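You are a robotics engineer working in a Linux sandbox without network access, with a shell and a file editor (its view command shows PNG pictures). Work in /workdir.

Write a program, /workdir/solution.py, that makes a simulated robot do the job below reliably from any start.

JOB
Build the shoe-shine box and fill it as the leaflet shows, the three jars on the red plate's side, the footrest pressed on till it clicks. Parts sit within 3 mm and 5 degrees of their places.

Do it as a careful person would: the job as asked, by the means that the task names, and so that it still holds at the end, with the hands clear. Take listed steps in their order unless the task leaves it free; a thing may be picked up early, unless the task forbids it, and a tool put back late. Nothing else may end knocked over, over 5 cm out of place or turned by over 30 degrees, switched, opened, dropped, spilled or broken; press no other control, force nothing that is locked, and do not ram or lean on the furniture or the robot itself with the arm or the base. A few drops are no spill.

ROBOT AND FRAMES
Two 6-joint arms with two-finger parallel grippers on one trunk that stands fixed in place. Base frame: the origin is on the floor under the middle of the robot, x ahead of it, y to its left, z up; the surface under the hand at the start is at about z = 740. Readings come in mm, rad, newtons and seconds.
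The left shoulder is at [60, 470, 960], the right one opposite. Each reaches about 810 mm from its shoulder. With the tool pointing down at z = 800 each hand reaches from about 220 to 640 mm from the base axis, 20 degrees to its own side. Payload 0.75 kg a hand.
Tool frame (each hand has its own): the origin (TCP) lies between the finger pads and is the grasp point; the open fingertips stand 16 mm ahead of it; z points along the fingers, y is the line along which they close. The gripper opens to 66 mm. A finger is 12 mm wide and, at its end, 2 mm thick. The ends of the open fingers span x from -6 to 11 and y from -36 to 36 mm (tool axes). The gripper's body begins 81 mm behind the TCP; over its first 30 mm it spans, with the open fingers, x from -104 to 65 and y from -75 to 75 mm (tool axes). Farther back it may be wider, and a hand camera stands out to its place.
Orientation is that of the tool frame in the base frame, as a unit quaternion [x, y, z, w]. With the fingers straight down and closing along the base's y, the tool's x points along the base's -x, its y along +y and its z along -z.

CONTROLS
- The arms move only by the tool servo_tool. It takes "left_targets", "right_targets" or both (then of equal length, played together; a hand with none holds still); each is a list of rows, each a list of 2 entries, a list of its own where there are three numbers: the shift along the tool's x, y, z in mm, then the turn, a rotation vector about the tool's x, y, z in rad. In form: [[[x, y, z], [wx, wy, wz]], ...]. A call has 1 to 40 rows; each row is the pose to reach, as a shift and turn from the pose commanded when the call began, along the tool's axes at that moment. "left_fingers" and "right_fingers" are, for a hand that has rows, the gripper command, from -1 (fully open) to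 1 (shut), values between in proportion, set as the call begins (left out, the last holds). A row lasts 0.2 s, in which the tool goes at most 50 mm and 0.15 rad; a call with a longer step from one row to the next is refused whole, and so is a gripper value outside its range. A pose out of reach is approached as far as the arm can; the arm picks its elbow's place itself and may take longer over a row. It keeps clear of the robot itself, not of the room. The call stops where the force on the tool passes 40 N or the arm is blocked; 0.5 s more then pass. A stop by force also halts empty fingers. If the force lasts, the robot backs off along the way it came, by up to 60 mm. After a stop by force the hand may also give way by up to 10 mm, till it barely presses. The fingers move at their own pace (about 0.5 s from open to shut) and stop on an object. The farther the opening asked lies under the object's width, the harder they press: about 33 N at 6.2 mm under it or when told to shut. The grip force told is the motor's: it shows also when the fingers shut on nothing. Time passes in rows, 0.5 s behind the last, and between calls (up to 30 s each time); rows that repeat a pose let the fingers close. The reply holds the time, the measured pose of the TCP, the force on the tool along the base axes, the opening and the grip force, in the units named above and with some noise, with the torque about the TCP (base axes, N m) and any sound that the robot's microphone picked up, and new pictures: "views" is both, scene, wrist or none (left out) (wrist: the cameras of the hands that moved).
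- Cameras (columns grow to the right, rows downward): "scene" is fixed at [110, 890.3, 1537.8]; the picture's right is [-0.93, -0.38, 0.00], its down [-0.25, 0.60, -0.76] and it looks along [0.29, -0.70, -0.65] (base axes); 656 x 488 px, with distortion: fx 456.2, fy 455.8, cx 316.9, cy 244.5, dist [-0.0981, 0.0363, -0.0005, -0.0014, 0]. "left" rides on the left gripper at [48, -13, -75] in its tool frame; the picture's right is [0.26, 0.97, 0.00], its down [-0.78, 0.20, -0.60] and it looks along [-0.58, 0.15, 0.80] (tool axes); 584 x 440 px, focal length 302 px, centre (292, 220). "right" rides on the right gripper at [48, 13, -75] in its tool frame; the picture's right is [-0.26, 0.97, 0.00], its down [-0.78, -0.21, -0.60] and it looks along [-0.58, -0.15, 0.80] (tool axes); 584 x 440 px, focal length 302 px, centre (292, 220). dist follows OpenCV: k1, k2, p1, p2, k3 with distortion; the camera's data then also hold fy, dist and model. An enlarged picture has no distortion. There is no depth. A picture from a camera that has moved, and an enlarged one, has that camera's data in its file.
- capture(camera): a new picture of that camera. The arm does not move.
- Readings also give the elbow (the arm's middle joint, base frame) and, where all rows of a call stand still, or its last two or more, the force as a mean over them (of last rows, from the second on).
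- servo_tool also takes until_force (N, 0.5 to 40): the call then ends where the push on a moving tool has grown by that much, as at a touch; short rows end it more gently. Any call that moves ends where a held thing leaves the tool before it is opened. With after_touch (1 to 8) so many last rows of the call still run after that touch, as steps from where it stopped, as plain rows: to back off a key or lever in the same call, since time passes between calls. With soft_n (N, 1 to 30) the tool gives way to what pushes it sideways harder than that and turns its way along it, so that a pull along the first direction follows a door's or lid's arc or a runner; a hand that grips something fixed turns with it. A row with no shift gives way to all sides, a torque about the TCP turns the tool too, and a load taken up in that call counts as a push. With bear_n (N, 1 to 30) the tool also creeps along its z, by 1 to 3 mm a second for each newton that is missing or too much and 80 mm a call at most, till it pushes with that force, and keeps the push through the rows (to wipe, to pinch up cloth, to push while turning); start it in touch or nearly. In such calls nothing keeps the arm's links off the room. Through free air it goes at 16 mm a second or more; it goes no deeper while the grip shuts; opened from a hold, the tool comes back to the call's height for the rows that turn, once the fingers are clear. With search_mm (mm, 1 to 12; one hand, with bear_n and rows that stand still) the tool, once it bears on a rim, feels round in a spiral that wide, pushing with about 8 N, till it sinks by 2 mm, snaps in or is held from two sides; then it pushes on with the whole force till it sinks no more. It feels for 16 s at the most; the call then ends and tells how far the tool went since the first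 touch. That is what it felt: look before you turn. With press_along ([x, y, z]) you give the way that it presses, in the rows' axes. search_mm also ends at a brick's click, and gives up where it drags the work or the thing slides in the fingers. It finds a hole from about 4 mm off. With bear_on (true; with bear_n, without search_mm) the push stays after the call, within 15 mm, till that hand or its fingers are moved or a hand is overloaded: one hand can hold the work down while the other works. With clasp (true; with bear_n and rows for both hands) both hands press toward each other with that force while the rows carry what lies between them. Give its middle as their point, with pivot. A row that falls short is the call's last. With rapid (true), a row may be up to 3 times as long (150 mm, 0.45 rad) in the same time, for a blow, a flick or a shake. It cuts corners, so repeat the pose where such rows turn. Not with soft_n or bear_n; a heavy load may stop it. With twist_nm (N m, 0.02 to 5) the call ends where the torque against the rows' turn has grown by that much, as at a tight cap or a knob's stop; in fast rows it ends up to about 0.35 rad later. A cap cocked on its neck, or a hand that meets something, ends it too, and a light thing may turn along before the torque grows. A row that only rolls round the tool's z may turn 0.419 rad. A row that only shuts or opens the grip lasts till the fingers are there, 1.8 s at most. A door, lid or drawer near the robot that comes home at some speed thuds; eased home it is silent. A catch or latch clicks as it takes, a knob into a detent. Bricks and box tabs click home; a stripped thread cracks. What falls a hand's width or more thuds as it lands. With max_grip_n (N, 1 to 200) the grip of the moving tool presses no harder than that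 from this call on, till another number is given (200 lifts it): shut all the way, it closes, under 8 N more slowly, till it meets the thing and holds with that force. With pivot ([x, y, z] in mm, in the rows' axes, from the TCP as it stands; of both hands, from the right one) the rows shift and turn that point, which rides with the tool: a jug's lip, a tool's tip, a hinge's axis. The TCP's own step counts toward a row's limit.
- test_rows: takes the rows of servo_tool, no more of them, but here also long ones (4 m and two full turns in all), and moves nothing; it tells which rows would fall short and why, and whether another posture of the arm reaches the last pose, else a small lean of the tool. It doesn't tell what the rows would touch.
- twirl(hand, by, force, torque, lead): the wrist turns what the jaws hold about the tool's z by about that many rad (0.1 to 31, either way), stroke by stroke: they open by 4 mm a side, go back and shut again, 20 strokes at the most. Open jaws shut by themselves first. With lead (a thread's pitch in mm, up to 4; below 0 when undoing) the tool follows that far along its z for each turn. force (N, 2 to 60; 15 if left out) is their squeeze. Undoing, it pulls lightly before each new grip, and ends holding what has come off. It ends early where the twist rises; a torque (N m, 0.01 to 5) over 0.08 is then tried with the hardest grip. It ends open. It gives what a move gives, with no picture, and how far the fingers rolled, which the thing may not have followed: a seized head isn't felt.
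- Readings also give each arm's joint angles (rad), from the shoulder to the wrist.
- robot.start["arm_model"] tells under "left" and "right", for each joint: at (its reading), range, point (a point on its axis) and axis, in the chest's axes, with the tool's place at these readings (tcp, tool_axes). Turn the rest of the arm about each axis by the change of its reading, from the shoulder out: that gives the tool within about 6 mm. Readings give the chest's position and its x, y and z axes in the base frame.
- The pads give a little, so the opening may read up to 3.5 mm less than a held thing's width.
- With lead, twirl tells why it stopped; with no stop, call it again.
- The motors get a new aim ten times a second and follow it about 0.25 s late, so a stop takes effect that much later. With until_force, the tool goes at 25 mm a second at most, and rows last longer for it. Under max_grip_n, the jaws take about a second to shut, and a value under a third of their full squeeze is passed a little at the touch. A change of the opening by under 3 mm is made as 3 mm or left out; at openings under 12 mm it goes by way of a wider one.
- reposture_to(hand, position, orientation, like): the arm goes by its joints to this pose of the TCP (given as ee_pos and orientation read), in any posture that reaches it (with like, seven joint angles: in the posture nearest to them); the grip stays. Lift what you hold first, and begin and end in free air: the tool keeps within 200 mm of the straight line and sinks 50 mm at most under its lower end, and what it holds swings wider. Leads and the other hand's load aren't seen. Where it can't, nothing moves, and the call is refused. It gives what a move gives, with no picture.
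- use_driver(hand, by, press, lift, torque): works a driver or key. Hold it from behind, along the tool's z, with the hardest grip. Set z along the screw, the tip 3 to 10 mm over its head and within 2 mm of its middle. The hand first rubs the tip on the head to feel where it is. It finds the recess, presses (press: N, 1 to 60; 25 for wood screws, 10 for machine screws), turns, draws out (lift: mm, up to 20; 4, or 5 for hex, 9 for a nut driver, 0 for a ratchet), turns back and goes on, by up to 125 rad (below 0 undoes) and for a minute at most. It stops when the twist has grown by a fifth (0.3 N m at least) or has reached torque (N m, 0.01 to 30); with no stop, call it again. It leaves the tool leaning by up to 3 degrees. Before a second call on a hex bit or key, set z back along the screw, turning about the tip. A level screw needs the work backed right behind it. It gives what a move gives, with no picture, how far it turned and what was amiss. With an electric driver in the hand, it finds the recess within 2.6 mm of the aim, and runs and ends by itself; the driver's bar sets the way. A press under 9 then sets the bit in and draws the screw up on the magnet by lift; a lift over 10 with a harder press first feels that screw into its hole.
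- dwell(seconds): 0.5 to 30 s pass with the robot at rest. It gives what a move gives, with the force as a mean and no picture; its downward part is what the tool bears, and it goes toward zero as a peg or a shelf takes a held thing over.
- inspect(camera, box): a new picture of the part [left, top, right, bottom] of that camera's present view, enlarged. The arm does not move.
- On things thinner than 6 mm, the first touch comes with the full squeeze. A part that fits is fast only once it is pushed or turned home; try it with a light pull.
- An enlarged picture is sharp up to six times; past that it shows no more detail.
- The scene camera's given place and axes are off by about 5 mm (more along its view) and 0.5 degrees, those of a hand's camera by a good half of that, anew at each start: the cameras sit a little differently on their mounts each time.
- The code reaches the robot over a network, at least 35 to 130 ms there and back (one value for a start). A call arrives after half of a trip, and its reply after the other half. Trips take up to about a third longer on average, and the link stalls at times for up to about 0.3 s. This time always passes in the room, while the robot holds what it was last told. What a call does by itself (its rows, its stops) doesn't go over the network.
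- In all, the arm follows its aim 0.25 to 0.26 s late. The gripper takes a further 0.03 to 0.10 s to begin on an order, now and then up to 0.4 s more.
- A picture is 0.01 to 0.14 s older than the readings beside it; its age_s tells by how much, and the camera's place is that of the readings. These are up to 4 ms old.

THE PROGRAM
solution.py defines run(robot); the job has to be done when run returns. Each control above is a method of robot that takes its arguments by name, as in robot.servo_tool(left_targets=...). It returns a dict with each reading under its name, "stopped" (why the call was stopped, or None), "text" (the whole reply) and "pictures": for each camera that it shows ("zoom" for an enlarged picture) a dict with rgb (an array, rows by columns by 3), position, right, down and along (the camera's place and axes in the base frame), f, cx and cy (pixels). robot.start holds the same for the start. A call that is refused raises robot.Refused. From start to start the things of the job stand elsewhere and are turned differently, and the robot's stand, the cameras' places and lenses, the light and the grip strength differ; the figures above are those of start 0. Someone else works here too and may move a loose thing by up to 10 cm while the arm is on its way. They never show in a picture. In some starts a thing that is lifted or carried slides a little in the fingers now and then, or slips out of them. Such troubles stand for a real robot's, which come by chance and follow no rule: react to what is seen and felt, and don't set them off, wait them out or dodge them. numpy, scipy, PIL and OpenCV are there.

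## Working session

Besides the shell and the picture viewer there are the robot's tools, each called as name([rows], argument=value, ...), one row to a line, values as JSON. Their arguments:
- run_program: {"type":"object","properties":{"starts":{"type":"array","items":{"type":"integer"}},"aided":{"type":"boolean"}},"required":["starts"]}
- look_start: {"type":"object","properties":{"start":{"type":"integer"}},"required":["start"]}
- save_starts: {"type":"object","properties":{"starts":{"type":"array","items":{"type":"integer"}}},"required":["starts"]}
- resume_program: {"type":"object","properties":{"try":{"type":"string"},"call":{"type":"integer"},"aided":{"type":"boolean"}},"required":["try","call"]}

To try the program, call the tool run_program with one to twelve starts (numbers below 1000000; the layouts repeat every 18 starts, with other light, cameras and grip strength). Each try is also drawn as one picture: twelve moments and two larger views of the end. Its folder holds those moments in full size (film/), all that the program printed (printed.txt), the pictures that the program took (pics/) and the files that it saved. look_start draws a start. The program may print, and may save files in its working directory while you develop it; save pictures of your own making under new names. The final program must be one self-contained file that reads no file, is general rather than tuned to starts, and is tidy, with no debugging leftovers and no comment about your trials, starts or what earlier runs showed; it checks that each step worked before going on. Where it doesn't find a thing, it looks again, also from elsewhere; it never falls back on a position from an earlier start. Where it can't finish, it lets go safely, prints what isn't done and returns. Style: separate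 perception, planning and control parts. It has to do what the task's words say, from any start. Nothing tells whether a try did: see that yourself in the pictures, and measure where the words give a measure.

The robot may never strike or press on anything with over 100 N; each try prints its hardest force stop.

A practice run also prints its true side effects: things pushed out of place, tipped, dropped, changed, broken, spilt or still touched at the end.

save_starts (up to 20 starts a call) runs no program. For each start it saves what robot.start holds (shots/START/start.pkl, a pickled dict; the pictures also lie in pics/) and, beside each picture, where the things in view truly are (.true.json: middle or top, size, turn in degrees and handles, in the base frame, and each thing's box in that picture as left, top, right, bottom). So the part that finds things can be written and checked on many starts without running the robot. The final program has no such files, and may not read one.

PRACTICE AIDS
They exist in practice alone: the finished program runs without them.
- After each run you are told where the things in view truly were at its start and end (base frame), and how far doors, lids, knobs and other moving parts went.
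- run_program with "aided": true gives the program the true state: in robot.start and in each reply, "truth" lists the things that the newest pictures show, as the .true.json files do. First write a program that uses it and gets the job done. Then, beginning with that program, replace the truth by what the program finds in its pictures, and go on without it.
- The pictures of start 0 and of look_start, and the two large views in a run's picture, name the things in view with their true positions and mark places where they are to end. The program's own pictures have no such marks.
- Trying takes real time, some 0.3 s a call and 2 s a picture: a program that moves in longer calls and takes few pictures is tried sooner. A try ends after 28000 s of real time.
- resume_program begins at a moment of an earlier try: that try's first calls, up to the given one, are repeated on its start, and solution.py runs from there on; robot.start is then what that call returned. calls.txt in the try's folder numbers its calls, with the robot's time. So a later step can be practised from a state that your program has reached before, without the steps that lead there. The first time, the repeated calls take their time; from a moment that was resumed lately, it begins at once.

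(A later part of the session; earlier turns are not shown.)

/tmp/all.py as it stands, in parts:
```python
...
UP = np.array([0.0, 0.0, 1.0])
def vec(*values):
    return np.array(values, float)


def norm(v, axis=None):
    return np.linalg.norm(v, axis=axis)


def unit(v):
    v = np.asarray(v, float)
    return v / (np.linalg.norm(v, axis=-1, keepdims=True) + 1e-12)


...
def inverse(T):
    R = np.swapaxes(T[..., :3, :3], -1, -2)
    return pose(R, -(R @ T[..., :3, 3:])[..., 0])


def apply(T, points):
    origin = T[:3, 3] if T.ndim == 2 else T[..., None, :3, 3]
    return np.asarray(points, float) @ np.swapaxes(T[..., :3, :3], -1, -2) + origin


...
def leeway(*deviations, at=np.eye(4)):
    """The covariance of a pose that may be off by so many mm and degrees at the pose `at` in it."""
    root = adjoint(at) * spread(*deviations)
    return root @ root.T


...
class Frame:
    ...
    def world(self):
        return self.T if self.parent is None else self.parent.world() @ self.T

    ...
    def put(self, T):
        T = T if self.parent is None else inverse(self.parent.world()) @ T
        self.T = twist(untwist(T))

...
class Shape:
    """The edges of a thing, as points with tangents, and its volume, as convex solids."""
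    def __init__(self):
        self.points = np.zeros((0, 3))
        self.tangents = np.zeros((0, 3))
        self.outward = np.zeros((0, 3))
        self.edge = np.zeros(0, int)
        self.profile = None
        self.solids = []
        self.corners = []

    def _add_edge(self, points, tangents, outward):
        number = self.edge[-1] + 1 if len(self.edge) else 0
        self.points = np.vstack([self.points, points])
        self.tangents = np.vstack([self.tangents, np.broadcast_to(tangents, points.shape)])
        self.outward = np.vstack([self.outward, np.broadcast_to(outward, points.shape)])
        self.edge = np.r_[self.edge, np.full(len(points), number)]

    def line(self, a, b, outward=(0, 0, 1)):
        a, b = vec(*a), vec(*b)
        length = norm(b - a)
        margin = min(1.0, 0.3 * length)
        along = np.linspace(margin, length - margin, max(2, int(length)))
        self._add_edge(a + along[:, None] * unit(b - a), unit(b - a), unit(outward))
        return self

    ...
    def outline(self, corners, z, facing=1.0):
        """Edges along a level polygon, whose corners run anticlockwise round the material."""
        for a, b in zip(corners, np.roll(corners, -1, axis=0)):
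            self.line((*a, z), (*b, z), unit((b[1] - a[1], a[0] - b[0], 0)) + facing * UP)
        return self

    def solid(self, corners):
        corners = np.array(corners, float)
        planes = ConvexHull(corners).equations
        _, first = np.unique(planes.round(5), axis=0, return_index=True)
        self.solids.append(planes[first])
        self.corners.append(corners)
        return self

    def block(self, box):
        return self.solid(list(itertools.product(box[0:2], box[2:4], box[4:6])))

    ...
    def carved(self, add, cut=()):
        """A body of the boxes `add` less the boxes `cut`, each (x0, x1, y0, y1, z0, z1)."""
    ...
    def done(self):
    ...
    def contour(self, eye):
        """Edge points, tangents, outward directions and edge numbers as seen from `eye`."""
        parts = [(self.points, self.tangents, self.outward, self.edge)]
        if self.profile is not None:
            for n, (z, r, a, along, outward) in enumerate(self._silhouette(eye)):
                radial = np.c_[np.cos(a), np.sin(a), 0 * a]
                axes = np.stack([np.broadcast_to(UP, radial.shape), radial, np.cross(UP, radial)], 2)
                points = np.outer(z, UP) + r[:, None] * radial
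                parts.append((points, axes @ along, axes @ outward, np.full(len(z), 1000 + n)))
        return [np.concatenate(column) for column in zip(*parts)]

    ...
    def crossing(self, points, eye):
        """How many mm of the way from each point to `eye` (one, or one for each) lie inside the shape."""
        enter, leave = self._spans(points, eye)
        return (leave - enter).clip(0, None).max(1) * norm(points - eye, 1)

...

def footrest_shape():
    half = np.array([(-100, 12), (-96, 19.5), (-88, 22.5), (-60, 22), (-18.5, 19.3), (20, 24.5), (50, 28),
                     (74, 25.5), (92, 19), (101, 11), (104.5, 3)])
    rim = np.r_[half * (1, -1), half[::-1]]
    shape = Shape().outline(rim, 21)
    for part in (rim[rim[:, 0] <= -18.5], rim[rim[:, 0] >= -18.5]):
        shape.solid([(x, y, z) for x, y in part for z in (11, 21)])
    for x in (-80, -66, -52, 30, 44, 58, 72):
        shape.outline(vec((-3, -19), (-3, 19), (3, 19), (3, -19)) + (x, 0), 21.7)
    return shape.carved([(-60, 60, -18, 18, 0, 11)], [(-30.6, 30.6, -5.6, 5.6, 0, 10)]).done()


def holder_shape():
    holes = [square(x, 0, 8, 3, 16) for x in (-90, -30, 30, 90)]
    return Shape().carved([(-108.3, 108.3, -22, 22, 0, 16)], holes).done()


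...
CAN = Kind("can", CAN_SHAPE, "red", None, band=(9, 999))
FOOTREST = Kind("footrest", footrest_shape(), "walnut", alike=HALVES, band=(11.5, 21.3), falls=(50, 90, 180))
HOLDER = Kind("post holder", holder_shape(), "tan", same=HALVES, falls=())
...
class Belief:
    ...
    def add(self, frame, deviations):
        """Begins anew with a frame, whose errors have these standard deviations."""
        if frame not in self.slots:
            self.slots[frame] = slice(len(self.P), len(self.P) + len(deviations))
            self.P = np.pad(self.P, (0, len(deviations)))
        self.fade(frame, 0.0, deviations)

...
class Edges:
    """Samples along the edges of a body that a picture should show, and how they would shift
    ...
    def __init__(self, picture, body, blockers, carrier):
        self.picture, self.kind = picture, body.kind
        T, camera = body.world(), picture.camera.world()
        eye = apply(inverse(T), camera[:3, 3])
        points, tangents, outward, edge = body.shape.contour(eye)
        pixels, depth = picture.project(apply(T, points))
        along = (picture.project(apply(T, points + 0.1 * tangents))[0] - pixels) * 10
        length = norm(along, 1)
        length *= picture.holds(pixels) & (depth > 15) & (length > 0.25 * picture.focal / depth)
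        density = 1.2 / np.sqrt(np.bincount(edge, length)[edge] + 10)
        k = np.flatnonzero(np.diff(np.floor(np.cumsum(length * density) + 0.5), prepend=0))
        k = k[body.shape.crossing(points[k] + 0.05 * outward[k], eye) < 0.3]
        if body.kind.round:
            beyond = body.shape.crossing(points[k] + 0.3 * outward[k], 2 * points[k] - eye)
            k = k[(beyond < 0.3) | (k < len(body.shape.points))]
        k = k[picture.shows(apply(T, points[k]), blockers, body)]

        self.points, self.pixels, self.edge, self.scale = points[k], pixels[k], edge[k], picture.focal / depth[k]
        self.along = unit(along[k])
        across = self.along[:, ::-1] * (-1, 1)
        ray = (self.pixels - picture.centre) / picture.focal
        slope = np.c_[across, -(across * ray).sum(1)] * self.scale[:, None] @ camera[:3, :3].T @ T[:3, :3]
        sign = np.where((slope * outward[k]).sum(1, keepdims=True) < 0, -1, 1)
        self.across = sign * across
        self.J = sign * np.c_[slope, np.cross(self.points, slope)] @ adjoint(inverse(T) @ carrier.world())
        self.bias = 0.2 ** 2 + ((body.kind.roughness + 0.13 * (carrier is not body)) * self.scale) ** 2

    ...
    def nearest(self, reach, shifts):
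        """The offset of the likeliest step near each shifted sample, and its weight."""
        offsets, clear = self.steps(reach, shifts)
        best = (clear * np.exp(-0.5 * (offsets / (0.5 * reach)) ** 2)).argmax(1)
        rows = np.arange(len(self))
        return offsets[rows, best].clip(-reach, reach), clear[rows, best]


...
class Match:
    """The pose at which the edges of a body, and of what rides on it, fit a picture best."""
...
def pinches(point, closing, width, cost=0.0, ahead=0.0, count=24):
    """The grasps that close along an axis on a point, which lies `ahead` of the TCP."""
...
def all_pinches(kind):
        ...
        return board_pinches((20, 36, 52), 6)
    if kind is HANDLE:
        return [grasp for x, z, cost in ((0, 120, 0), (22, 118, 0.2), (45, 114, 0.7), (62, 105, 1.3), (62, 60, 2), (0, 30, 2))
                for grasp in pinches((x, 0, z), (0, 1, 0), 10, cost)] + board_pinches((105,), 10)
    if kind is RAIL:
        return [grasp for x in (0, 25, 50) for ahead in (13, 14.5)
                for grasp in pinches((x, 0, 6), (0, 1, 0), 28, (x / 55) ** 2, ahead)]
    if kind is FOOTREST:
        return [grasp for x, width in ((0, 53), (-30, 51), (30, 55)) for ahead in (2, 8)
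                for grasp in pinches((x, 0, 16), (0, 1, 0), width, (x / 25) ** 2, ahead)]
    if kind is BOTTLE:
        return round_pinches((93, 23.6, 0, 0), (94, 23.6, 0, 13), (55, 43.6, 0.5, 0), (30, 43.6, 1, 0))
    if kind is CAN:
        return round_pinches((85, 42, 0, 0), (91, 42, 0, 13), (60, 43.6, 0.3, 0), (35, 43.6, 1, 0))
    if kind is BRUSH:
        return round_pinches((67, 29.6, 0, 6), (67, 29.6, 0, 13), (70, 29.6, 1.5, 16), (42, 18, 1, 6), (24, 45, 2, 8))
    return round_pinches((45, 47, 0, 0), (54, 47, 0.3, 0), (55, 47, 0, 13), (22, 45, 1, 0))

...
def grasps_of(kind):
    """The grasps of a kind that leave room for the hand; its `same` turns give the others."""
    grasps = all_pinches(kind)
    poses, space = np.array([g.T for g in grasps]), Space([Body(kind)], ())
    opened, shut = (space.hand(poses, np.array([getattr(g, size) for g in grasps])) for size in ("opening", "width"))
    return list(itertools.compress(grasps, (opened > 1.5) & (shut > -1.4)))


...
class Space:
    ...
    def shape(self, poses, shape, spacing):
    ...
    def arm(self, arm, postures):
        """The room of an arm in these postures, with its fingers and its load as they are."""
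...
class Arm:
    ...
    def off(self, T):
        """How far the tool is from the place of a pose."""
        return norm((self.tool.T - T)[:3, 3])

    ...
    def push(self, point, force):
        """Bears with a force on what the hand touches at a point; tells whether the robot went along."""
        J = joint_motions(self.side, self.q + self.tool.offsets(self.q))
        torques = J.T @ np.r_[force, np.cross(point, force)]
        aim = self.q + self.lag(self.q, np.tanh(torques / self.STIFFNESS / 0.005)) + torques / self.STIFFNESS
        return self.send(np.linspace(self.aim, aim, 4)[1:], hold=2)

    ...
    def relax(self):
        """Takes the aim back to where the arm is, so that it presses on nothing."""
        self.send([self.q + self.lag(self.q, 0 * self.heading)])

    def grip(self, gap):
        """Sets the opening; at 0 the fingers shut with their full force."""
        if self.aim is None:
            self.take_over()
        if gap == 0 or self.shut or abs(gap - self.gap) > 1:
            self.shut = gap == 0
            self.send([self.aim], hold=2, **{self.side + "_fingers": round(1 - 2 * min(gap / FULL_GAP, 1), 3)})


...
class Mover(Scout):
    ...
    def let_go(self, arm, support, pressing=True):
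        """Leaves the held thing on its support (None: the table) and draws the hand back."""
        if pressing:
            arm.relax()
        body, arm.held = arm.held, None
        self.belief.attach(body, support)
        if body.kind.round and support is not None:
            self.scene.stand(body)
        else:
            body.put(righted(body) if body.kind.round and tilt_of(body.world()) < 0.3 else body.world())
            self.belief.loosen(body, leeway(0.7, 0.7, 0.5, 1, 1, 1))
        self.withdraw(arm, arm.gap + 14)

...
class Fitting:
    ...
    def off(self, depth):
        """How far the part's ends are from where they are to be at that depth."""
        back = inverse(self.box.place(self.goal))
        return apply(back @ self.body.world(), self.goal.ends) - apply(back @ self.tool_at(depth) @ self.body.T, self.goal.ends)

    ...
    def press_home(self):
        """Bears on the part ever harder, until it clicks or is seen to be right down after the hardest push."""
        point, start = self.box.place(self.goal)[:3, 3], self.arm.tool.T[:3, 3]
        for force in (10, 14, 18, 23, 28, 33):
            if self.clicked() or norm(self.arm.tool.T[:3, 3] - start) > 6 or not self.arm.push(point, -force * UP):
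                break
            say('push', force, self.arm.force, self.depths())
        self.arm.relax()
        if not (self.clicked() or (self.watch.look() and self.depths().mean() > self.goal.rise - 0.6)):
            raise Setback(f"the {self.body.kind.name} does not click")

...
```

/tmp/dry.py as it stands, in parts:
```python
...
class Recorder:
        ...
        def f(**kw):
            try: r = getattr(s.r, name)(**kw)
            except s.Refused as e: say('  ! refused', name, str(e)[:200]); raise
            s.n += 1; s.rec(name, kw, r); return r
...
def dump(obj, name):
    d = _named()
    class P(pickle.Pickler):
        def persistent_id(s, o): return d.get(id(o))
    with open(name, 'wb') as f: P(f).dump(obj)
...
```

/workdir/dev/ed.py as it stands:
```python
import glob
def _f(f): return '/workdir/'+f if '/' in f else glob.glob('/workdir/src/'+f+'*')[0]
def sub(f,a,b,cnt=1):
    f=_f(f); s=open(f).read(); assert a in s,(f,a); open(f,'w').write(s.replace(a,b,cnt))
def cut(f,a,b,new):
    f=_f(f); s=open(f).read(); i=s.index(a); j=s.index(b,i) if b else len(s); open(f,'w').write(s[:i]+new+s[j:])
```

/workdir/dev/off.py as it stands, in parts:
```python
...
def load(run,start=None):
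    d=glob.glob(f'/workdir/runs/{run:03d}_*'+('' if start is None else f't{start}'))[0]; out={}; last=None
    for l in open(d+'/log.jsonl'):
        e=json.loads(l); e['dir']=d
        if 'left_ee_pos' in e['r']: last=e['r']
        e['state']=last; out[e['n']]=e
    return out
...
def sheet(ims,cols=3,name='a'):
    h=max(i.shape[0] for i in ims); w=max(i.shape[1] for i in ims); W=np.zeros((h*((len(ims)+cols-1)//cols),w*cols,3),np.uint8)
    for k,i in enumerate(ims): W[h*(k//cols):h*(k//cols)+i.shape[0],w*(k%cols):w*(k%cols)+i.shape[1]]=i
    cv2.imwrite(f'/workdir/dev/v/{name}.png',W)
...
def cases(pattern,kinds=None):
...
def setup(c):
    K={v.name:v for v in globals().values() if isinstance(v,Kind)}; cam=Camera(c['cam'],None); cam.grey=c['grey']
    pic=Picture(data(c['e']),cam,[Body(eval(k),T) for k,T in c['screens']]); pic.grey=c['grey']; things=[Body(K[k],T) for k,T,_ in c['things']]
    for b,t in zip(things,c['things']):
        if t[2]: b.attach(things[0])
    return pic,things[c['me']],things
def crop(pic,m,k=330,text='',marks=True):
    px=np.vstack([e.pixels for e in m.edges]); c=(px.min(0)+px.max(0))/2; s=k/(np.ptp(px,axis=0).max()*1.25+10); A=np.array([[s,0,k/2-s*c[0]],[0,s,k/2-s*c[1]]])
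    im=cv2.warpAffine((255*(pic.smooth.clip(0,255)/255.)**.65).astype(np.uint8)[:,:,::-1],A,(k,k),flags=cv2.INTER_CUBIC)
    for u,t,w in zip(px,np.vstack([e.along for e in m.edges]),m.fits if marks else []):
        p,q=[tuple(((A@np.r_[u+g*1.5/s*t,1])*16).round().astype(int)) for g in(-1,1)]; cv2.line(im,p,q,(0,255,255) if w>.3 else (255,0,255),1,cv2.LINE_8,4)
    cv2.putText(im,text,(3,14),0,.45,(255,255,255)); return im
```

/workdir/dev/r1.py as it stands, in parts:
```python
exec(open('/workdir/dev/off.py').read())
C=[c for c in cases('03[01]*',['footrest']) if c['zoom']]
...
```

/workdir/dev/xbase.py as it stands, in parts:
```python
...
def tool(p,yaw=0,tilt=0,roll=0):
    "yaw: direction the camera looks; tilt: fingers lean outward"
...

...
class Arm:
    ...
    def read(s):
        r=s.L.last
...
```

```bash
cd /workdir; python3 - <<'E'
exec(open('/workdir/dev/ed.py').read())
sub('a_','''        self.edge = np.zeros(0, int)
        self.profile = None''','''        self.edge = np.zeros(0, int)
        self.rounded = np.zeros(0, bool)
        self.profile = None''')
sub('a_','''        self.edge = np.r_[self.edge, np.full(len(points), number)]
''','''        self.edge = np.r_[self.edge, np.full(len(points), number)]
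        self.rounded = np.r_[self.rounded, np.zeros(len(points), bool)]

    def round_off(self):
        """Marks the edges so far as rounded: they show only where they form the silhouette."""
        self.rounded[:] = True
        return self
''')
sub('a_','''        """Edge points, tangents, outward directions and edge numbers as seen from `eye`."""
        parts = [(self.points, self.tangents, self.outward, self.edge)]''','''        """Edge points, tangents, outward directions, edge numbers and which are rounded, as seen from `eye`."""
        parts = [(self.points, self.tangents, self.outward, self.edge, self.rounded)]''')
sub('a_','''axes @ outward, np.full(len(z), 1000 + n)))''','''axes @ outward, np.full(len(z), 1000 + n), np.ones(len(z), bool)))''')
sub('e_','''        points, tangents, outward, edge = body.shape.contour(eye)''','''        points, tangents, outward, edge, rounded = body.shape.contour(eye)''')
sub('e_','''        if body.kind.round:
            beyond = body.shape.crossing(points[k] + 0.3 * outward[k], 2 * points[k] - eye)
            k = k[(beyond < 0.3) | (k < len(body.shape.points))]
''','''        if rounded.any():
            beyond = body.shape.crossing(points[k] + 0.3 * outward[k], 2 * points[k] - eye)
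            k = k[(beyond < 0.3) | ~rounded[k]]
''')
E
grep -n "contour\|\.edge\b" src/*.py dev/*.py | grep -v "^src/[ae]_" | head
cat > dev/r2.py <<'E'
exec(open('/workdir/dev/off.py').read())
half0=np.array([(-100, 12), (-98.8,16.5), (-95.5, 20.3), (-88, 22.5), (-60, 22), (-38,20), (-18.5, 19.3), (0,21.5), (20, 24.5), (36,26.8), (50, 28),
                     (62,27.3),(74, 25.5), (84,22.7),(92, 19), (97.5,15),(101, 11), (104.5, 3)])
n=len(half0)
names=['zt','zb','bx','by','bh','th','tw','tl1','tl2','ta','tb','tp1','tp2','inb']+['o%d'%i for i in range(n)]
th=np.r_[20.5,11.5,60,18,11,21.7,3,19,19,-80,30,14,14,0,np.zeros(n)]
full0=np.r_[half0*(1,-1),half0[::-1]]
nrm=unit((np.roll(full0,-1,0)-np.roll(full0,1,0))[:,::-1]*(1,-1))
def segs(t):
    p=dict(zip(names,t)); o=t[14:]; rim=full0+nrm*np.r_[o,o[::-1]][:,None]; S=[]
    def outl(c,z,f):
        for a,b in zip(c,np.roll(c,-1,0)): S.append(((*a,z),(*b,z),unit((b[1]-a[1],a[0]-b[0],0))+f*UP))
    outl(rim,p['zt'],1); outl(rim-nrm*p['inb'],p['zb'],-1); soft=len(S)
    for x,l in [(p['ta']+k*p['tp1'],p['tl1']) for k in range(3)]+[(p['tb']+k*p['tp2'],p['tl2']) for k in range(4)]:
        outl(vec((-1,-1),(1,-1),(1,1),(-1,1))*(p['tw'],l)+(x,0),p['th'],1)
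    c=vec((-1,-1),(1,-1),(1,1),(-1,1))*(p['bx'],p['by']); outl(c,0,-1); outl(c,p['bh']-.05,0.)
    for q in c: S.append(((*q,0),(*q,p['bh']),np.r_[np.sign(q),0]))
    return S,soft,rim,p
def build(t):
    S,soft,rim,p=segs(t); s=Shape()
    for k,(a,b,o) in enumerate(S):
        if k==soft: s.round_off()
        s.line(a,b,o)
    r2=rim-nrm*max(p['inb'],0)
    for sel in (full0[:,0]<=-60,(full0[:,0]>=-60)&(full0[:,0]<=-18.5),(full0[:,0]<=20)&(full0[:,0]>=-18.5),full0[:,0]>=20): s.solid([(x,y,z) for x,y in (r2-.15*nrm)[sel] for z in (p['zb'],p['zt'])])
    return s.block((-p['bx'],p['bx'],-p['by'],p['by'],0,p['bh'])).done()
C=[]
for c in list(cases('02[5-9]*',['footrest']))+list(cases('03*',['footrest'])):
    if not os.path.exists(glob.glob(f"{c['e']['dir']}/p{c['n']:04d}_*")[0] if glob.glob(f"{c['e']['dir']}/p{c['n']:04d}_*") else 'x'): continue
    pic,b,things=setup(c); m=Match(b,pic,c['doubt']+leeway(1,1,1,1,1,1),things)
    if m.support>.44 and m.count>60 and pic.focal/norm(apply(inverse(m.T),pic.camera.world()[:3,3]))>1.6: b.put(m.T); C.append((c['id'],pic,b,[t for t in things if norm(t.world()[:3,3]-m.T[:3,3])<300],m.support))
print(len(C),np.mean([c[4] for c in C]))
for it in range(6):
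    sh=build(th); S0=np.array([s[:2] for s in segs(th)[0]],float)
    D=np.array([np.array([s[:2] for s in segs(th+e*.01)[0]],float)-S0 for e in np.eye(len(th))])/.01
    H=np.eye(len(th))*1.; g=np.zeros(len(th)); sup=[]
    for id,pic,b,things,_ in C:
        b.shape=sh; m=Match(b,pic,leeway(.7,.7,.7,.7,.7,.7),things); b.put(m.T); sup.append(m.support)
        E=Edges(pic,b,things,b); o,w=E.nearest(4 if it<3 else 3,np.zeros(len(E)))
        a,bb=S0[E.edge,0],S0[E.edge,1]; f=((E.points-a)*(bb-a)).sum(1)/((bb-a)**2).sum(1)
        dp=D[:,E.edge,0]*(1-f)[:,None]+D[:,E.edge,1]*f[:,None]
        A=np.c_[E.J,(dp*E.J[:,:3]).sum(2).T]; w=w/(1+(o/(2.5 if it<3 else 1.2))**2)**2*np.where(E.crowded,.3,1)
        N=A.T@(A*w[:,None]); r=A.T@(w*o); K=np.linalg.solve(N[:6,:6]+np.diag([.1]*3+[300]*3),N[:6,6:])
        H+=N[6:,6:]-N[6:,:6]@K; g+=r[6:]-K.T@r[:6]
    th=th+1.3*np.linalg.solve(H,g); print(it,'%.3f'%np.mean(sup),dict(zip(names[:14],th.round(2).tolist())))
print(np.sqrt(np.diag(np.linalg.inv(H))).round(2)); print(segs(th)[2][n:][::-1].round(1).tolist())
pickle.dump(th,open('/tmp/th.pkl','wb'))
ims=[]
for id,pic,b,things,_ in C:
    if id in('40:1140','40:1142','49:1022','49:1048','49:1015','52:1072'): ims.append(crop(pic,Match(b,pic,leeway(.5,.5,.5,.5,.5,.5),things),520,id))
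sheet(ims)
E
time python3 dev/r2.py
```

```text
dev/fit0.py:28:    P0,D0,O,E=b.shape.contour(apply(inverse(W),eye))
dev/fit0.py:74:                        Pa,Da,_,_=alt[i][b].contour(eye); _,j=cKDTree(np.c_[Pa,5*np.abs(Da)]).query(np.c_[S['P0'],5*np.abs(S['D0'])])
dev/geo0.py:131:        self.edge = np.zeros(0, int)
dev/geo0.py:137:        number = self.edge[-1] + 1 if len(self.edge) else 0
dev/geo0.py:141:        self.edge = np.r_[self.edge, np.full(len(points), number)]
dev/geo0.py:229:    def contour(self, eye):
dev/geo0.py:231:        parts = [(self.points, self.tangents, self.outward, self.edge)]
dev/q5.py:6:    ring=[e.edge<1000 for e in m.edges][0] if m.edges else np.zeros(0,bool)
82 0.6193975392077721
0 0.631 {'zt': 20.48, 'zb': 11.74, 'bx': 59.9, 'by': 17.43, 'bh': 11.27, 'th': 22.11, 'tw': 3.08, 'tl1': 19.08, 'tl2': 19.01, 'ta': -80.02, 'tb': 30.1, 'tp1': 13.98, 'tp2': 13.99, 'inb': 0.19}
1 0.724 {'zt': 20.55, 'zb': 11.96, 'bx': 59.73, 'by': 16.86, 'bh': 11.44, 'th': 22.33, 'tw': 3.13, 'tl1': 18.95, 'tl2': 18.93, 'ta': -79.86, 'tb': 30.08, 'tp1': 13.97, 'tp2': 13.9, 'inb': 0.18}
2 0.750 {'zt': 20.78, 'zb': 12.34, 'bx': 59.73, 'by': 16.32, 'bh': 11.67, 'th': 22.61, 'tw': 3.15, 'tl1': 18.92, 'tl2': 18.9, 'ta': -79.75, 'tb': 30.01, 'tp1': 13.98, 'tp2': 13.88, 'inb': 0.09}
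3 0.760 {'zt': 20.87, 'zb': 12.44, 'bx': 59.71, 'by': 16.14, 'bh': 11.64, 'th': 22.73, 'tw': 3.15, 'tl1': 18.89, 'tl2': 18.89, 'ta': -79.58, 'tb': 29.99, 'tp1': 13.96, 'tp2': 13.88, 'inb': 0.08}
4 0.763 {'zt': 20.9, 'zb': 12.5, 'bx': 59.71, 'by': 16.06, 'bh': 11.49, 'th': 22.77, 'tw': 3.14, 'tl1': 18.87, 'tl2': 18.88, 'ta': -79.49, 'tb': 30.0, 'tp1': 13.95, 'tp2': 13.87, 'inb': 0.07}
5 0.762 {'zt': 20.92, 'zb': 12.51, 'bx': 59.67, 'by': 16.02, 'bh': 11.43, 'th': 22.78, 'tw': 3.14, 'tl1': 18.86, 'tl2': 18.87, 'ta': -79.43, 'tb': 29.99, 'tp1': 13.94, 'tp2': 13.86, 'inb': 0.07}
[0.06 0.06 0.08 0.07 0.06 0.05 0.01 0.03 0.03 0.1  0.06 0.02 0.02 0.04 0.13 0.14 0.11 0.05 0.04 0.03 0.03 0.04 0.04 0.04 0.05 0.06 0.06 0.06 0.08 0.12 0.15 0.16]
[[-99.3, 12.0], [-98.4, 16.3], [-95.8, 20.8], [-88.0, 23.1], [-60.0, 21.6], [-38.0, 20.4], [-18.5, 19.6], [-0.1, 22.1], [20.0, 24.6], [36.0, 26.7], [50.0, 28.4], [61.9, 26.5], [73.8, 24.6], [84.1, 22.9], [93.2, 21.1], [99.3, 17.0], [102.9, 12.1], [104.5, 3.0]]
real	0m25.935s
user	0m48.385s
sys	0m0.462s
```

View /workdir/dev/v/a.png

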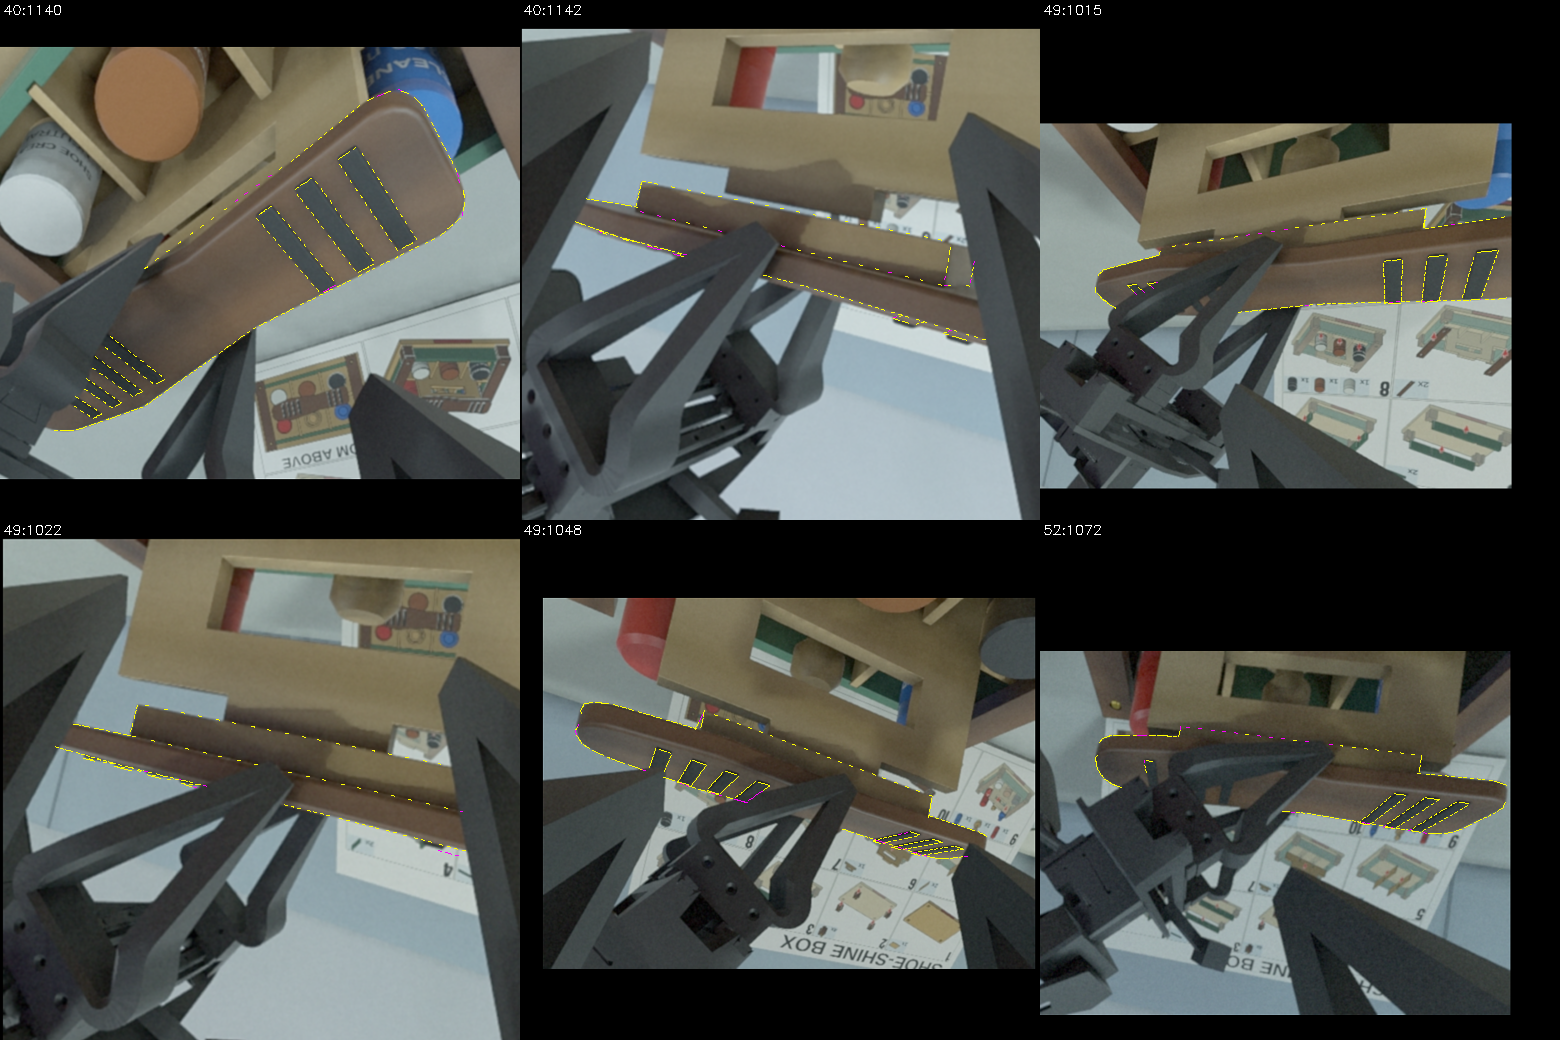

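```bash
cd /workdir; ls runs/031_start37 | grep -v "^p[0-9]\|^ck"; grep -rh -i "foot\|sole" runs/031_start37/*.json runs/031_start37/printed.txt 2>/dev/null | head -5; python3 - <<'E'
import json,glob
names=set()
for f in sorted(glob.glob('/workdir/shots/*/pics/*.true.json')):
    for t in json.load(open(f))['things']:
        if t['name'] not in names: names.add(t['name']); print(t['name'],t['centre'],t['size'],t.get('foot_top_z'))
E
grep -h "^\[[0-9]*\] \(footrest\|push\|final\)" runs/03*/say.txt | cut -c1-150 | tail -32
```

```text
calls.txt
cases.pkl
edges.pkl
film
film.png
log.jsonl
pics
printed.txt
say.txt
search1061.pkl
search1116.pkl
see.txt
solution.py
box floor [455.0, 80.0, 750.0] [290.0, 197.0, 20.0] [740.0, 760.0]
long green panel [453.0, 513.0, 769.0] [233.0, 10.0, 46.0] [746.0, 792.0]
short green panel [452.0, 433.0, 769.0] [139.0, 10.0, 46.0] [746.0, 792.0]
slotted divider [451.0, 353.0, 769.0] [153.0, 6.0, 46.0] [746.0, 792.0]
brown rail [289.0, 216.0, 746.0] [28.0, 190.0, 12.0] [740.0, 752.0]
handle board [453.0, 553.0, 813.0] [247.0, 10.0, 135.0] [746.0, 881.0]
corner post [591.0, 57.0, 775.0] [28.0, 28.0, 70.0] [740.0, 810.0]
black cream jar [704.0, -304.0, 771.0] [47.0, 47.0, 62.0] [740.0, 802.0]
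brown cream jar [667.0, -149.0, 771.0] [47.0, 47.0, 62.0] [740.0, 802.0]
white cream jar [663.0, -415.0, 771.0] [47.0, 47.0, 62.0] [740.0, 802.0]
[977] final [('corne', '0.4/1.4'), ('corne', '0.6/1.0'), ('corne', '0.7/0.9'), ('corne', '1.1/0.8'), ('long ', '0.8/0.3'), ('long ', '0.8/0.1'), ('sho
[1030] footrest [0.1 0.7 2.  0.1 0.9 1.7] [ 0.8 -0.8  2.6] hand [ 24.8   0.1  32.2 177.8   0.5  23.7]
[1031] push 10 [ 3.9 -8.9 15.1] [ 8.77 10.87]
[1032] push 14 [  6.8 -12.6  20. ] [ 9.6  13.89]
[1033] push 18 [ 12.4 -18.6  24. ] [10.6  17.69]
[1060] final [('corne', '0.3/1.3'), ('corne', '0.6/0.6'), ('corne', '0.6/0.7'), ('corne', '0.9/0.6'), ('long ', '0.7/0.4'), ('long ', '0.8/0.1'), ('sh
[1120] final [('corne', '1.1/0.5'), ('corne', '0.7/0.6'), ('corne', '0.6/0.4'), ('corne', '0.2/0.6'), ('long ', '0.7/0.2'), ('long ', '1.0/0.3'), ('sh
[1152] footrest [-0.9  0.1  2.1 -0.9  0.3  1.2] [3.1 3.1 3.5] hand [ -7.9   0.   18.1   2.1 151.4   0.7]
[1153] push 10 [-0.6  7.1 14.4] [10.99  9.86]
[1178] final [('corne', '1.1/0.5'), ('corne', '0.7/0.6'), ('corne', '0.6/0.4'), ('corne', '0.2/0.6'), ('long ', '0.7/0.3'), ('long ', '0.9/0.2'), ('sh
[1061] final [('corne', '0.7/0.9'), ('corne', '0.4/0.5'), ('corne', '0.4/0.4'), ('corne', '0.5/0.2'), ('long ', '0.8/0.2'), ('long ', '0.6/0.4'), ('sh
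[1092] footrest [-0.9  0.1  2.  -0.9  0.2  1.7] [-1.  -2.1  3.2] hand [ 11.3  -0.5  35.1   0.5 135.1   1.1]
[1093] push 10 [ 6.1 13.1 17.8] [12.53  9.56]
[1116] final [('corne', '0.7/0.9'), ('corne', '0.4/0.5'), ('corne', '0.4/0.4'), ('corne', '0.5/0.2'), ('long ', '0.8/0.2'), ('long ', '0.6/0.4'), ('sh
[974] final [('corne', '0.4/1.2'), ('corne', '1.4/0.2'), ('corne', '1.2/0.7'), ('corne', '0.7/0.3'), ('long ', '1.0/0.2'), ('long ', '0.8/0.2'), ('sho
[1006] footrest [-1.   1.3  8.7 -1.   1.7  8.8] [ 5.1  3.1 12.3] hand [ -7.1  -1.5  22.9  -0.  149.5   1.4]
[1015] footrest [-1.3  6.6 10.5 -1.3  6.1 10.2] [-1.5 -4.5 10. ] hand [ -7.6  -1.5  22.7  -0.2 148.6   1.3]
[1022] footrest [-2.   2.4  9.3 -2.   2.5  9.4] [ 7.1  4.7 12.4] hand [ -4.9  -3.3  25.6  -0.9 146.9   3.3]
[1028] footrest [-1.9  2.3  9.2 -1.9  2.2  9.3] [-7.3 -7.4  5.1] hand [ -5.   -3.5  25.9  -1.2 145.7   3.5]
[1038] footrest [-2.5  2.8  9.4 -2.5  2.7  9.5] [ 7.4  4.8 12.4] hand [ -5.1  -3.7  25.6  -1.5 144.4   3.6]
[1048] footrest [-0.3  4.8 10.8 -0.3  4.5 10.4] [-0.4 -3.2 10.4] hand [ -9.1  -1.6  21.1  -0.  143.8   0.2]
[1059] footrest [-1.5  6.2 10.9 -1.5  6.  10.5] [ 0.5 -0.8  9.1] hand [ -9.1  -1.5  20.8  -0.  143.    0.2]
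[1075] footrest [-0.1 -0.3  2.6 -0.1 -0.2  2. ] [-3.5 -2.4  2. ] hand [ -9.1  -0.1  20.9  -0.3 143.2   0.7]
[1076] push 10 [ 0.   5.3 15.4] [9.54 8.05]
[1102] final [('corne', '0.4/1.2'), ('corne', '1.4/0.2'), ('corne', '1.2/0.7'), ('corne', '0.7/0.3'), ('long ', '1.0/0.2'), ('long ', '0.7/0.2'), ('sh
[994] final [('corne', '0.4/0.4'), ('corne', '0.3/0.6'), ('corne', '0.7/0.3'), ('corne', '1.0/0.3'), ('long ', '0.9/0.5'), ('long ', '1.0/0.7'), ('sho
[1041] final [('corne', '0.4/0.4'), ('corne', '0.3/0.6'), ('corne', '0.7/0.3'), ('corne', '1.0/0.3'), ('long ', '0.9/0.5'), ('long ', '0.9/0.6'), ('sh
[1072] footrest [-0.   0.1  4.7 -0.   0.1  4.9] [12.5 13.2 -1.4] hand [-11.5  -0.9  13.2  -0.4 135.1   0.1]
[1077] footrest [ 0.4 -0.3  1.4  0.4 -0.1  1.6] [-11.6 -12.9   0.5] hand [-11.6  -0.9  13.7  -0.4 135.1   0.4]
[1078] push 10 [ 8.9 17.8 16.4] [9.57 7.35]
[1101] final [('corne', '0.4/0.4'), ('corne', '0.3/0.6'), ('corne', '0.7/0.3'), ('corne', '1.1/0.4'), ('long ', '0.9/0.5'), ('long ', '0.9/0.6'), ('sh
```

```bash
cd /workdir; python3 - <<'E'
exec(open('/workdir/dev/ed.py').read())
cut('c_','def footrest_shape():','def holder_shape():','''def footrest_shape():
    half = np.array([(-99.8, 12), (-98.9, 16.4), (-96.3, 20.9), (-88.4, 23.2), (-18.6, 19.6), (50, 28.5),
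                     (93.7, 21.2), (99.8, 17.1), (103.4, 12.2), (105, 3)])
    rim = np.r_[half * (1, -1), half[::-1]]
    shape = Shape().outline(rim, 21).outline(rim, 12.5, facing=-1).round_off()
    for part in (rim[rim[:, 0] <= -18.6], rim[rim[:, 0] >= -18.6]):
        shape.solid([(x, y, z) for x, y in part for z in (12.5, 21)])
    for x in (-80, -66, -52, 30, 44, 58, 72):
        shape.outline(vec((-1, -1), (1, -1), (1, 1), (-1, 1)) * (3.1, 19) + (x, 0), 22.9)
    return shape.carved([(-60, 60, -16.1, 16.1, 0, 11.7)], [(-30.6, 30.6, -5.6, 5.6, 0, 10)]).done()


''')
sub('c_','band=(11.5, 21.3)','band=(12, 22)')
sub('g_','''for x, width in ((0, 53), (-30, 51), (30, 55)) for ahead in (2, 8)
                for grasp in pinches((x, 0, 16), (0, 1, 0), width''','''for x, width in ((0, 53), (-30, 51), (30, 55)) for ahead in (2, 8)
                for grasp in pinches((x, 0, 17), (0, 1, 0), width''')
sub('j_','''    def grip(self, gap):''','''    def ease(self):
        """Takes a downward push back so far that the hand just stays down."""
        self.push(self.tool.T[:3, 3], -1.5 * UP)

    def grip(self, gap):''')
sub('k_','''        if pressing:
            arm.relax()''','''        if pressing:
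            arm.ease()''')
sub('l_','''        self.arm.relax()
''','''        self.arm.ease()
''')
E
grep -n "gap" runs/031_start37/log.jsonl | sed -n '1085,1086p' | grep -o '"[a-z]*_finger_gap": [0-9.]*'; cat > dev/r3.py <<'E'
exec(open('/workdir/dev/off.py').read())
print(len(grasps_of(FOOTREST)))
S=[]
for c in cases('03*',['footrest']):
    pic,b,things=setup(c); m=Match(b,pic,c['doubt']+leeway(1,1,1,1,1,1),things); S.append((m.support,m.count,c['zoom'],c['held']))
    print(c['id'],'z' if c['zoom'] else '-','h' if c['held'] else '-','%.2f'%m.support,m.count,end=' | ')
E
python3 dev/r3.py
```

```text
206
29:980 - - 0.86 162 | 29:982 - - 0.85 189 | 29:985 - - 0.82 223 | 29:988 - h 0.80 221 | 29:990 - h 0.82 221 | 29:992 z h 0.74 189 | 29:994 z h 0.75 137 | 29:996 z h 0.76 191 | 29:1005 - - 0.85 134 | 29:1007 - - 0.84 155 | 29:1010 - - 0.81 182 | 29:1015 - h 0.81 182 | 29:1017 - h 0.80 183 | 29:1019 z h 0.72 228 | 29:1022 z h 0.72 236 | 29:1024 z h 0.70 186 | 29:1030 z h 0.68 134 | 29:1038 z - 0.48 175 | 40:1123 - - 0.84 192 | 40:1125 - - 0.84 229 | 40:1128 - - 0.78 216 | 40:1133 - h 0.75 216 | 40:1135 - h 0.72 217 | 40:1137 z h 0.74 255 | 40:1140 z h 0.73 262 | 40:1142 z h 0.64 188 | 40:1152 z h 0.54 127 | 40:1158 z - 0.62 203 | 37:1063 - - 0.77 175 | 37:1065 - - 0.78 212 | 37:1070 - - 0.74 228 | 37:1073 - h 0.71 227 | 37:1075 - h 0.70 228 | 37:1077 - h 0.70 266 | 37:1080 - h 0.69 251 | 37:1082 - h 0.63 82 | 37:1092 z h 0.60 95 | 37:1098 z - 0.63 167 | 49:976 - - 0.81 183 | 49:978 - - 0.81 222 | 49:981 - - 0.74 233 | 49:986 - h 0.76 232 | 49:988 - h 0.73 232 | 49:990 z h 0.71 270 | 49:993 z h 0.72 273 | 49:995 z h 0.73 185 | 49:1006 z h 0.72 183 | 49:1015 z h 0.71 183 | 49:1017 z h 0.64 121 | 49:1022 z h 0.66 120 | 49:1028 z h 0.68 117 | 49:1038 z h 0.67 120 | 49:1040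 z h 0.41 238 | 49:1048 z h 0.68 246 | 49:1059 z h 0.67 245 | 49:1062 - h 0.71 241 | 49:1064 z h 0.69 278 | 49:1067 z h 0.71 282 | 49:1069 z h 0.77 184 | 49:1075 z h 0.75 182 | 49:1081 z - 0.17 264 | 49:1083 z - 0.38 154 | 52:1043 - - 0.84 210 | 52:1045 - - 0.82 259 | 52:1048 - - 0.79 231 | 52:1052 - h 0.78 219 | 52:1054 - h 0.77 218 | 52:1056 z h 0.61 284 | 52:1059 z h 0.62 278 | 52:1061 z h 0.70 189 | 52:1072 z h 0.67 184 | 52:1077 z h 0.69 185 | 52:1083 z - 0.66 248 | 
```

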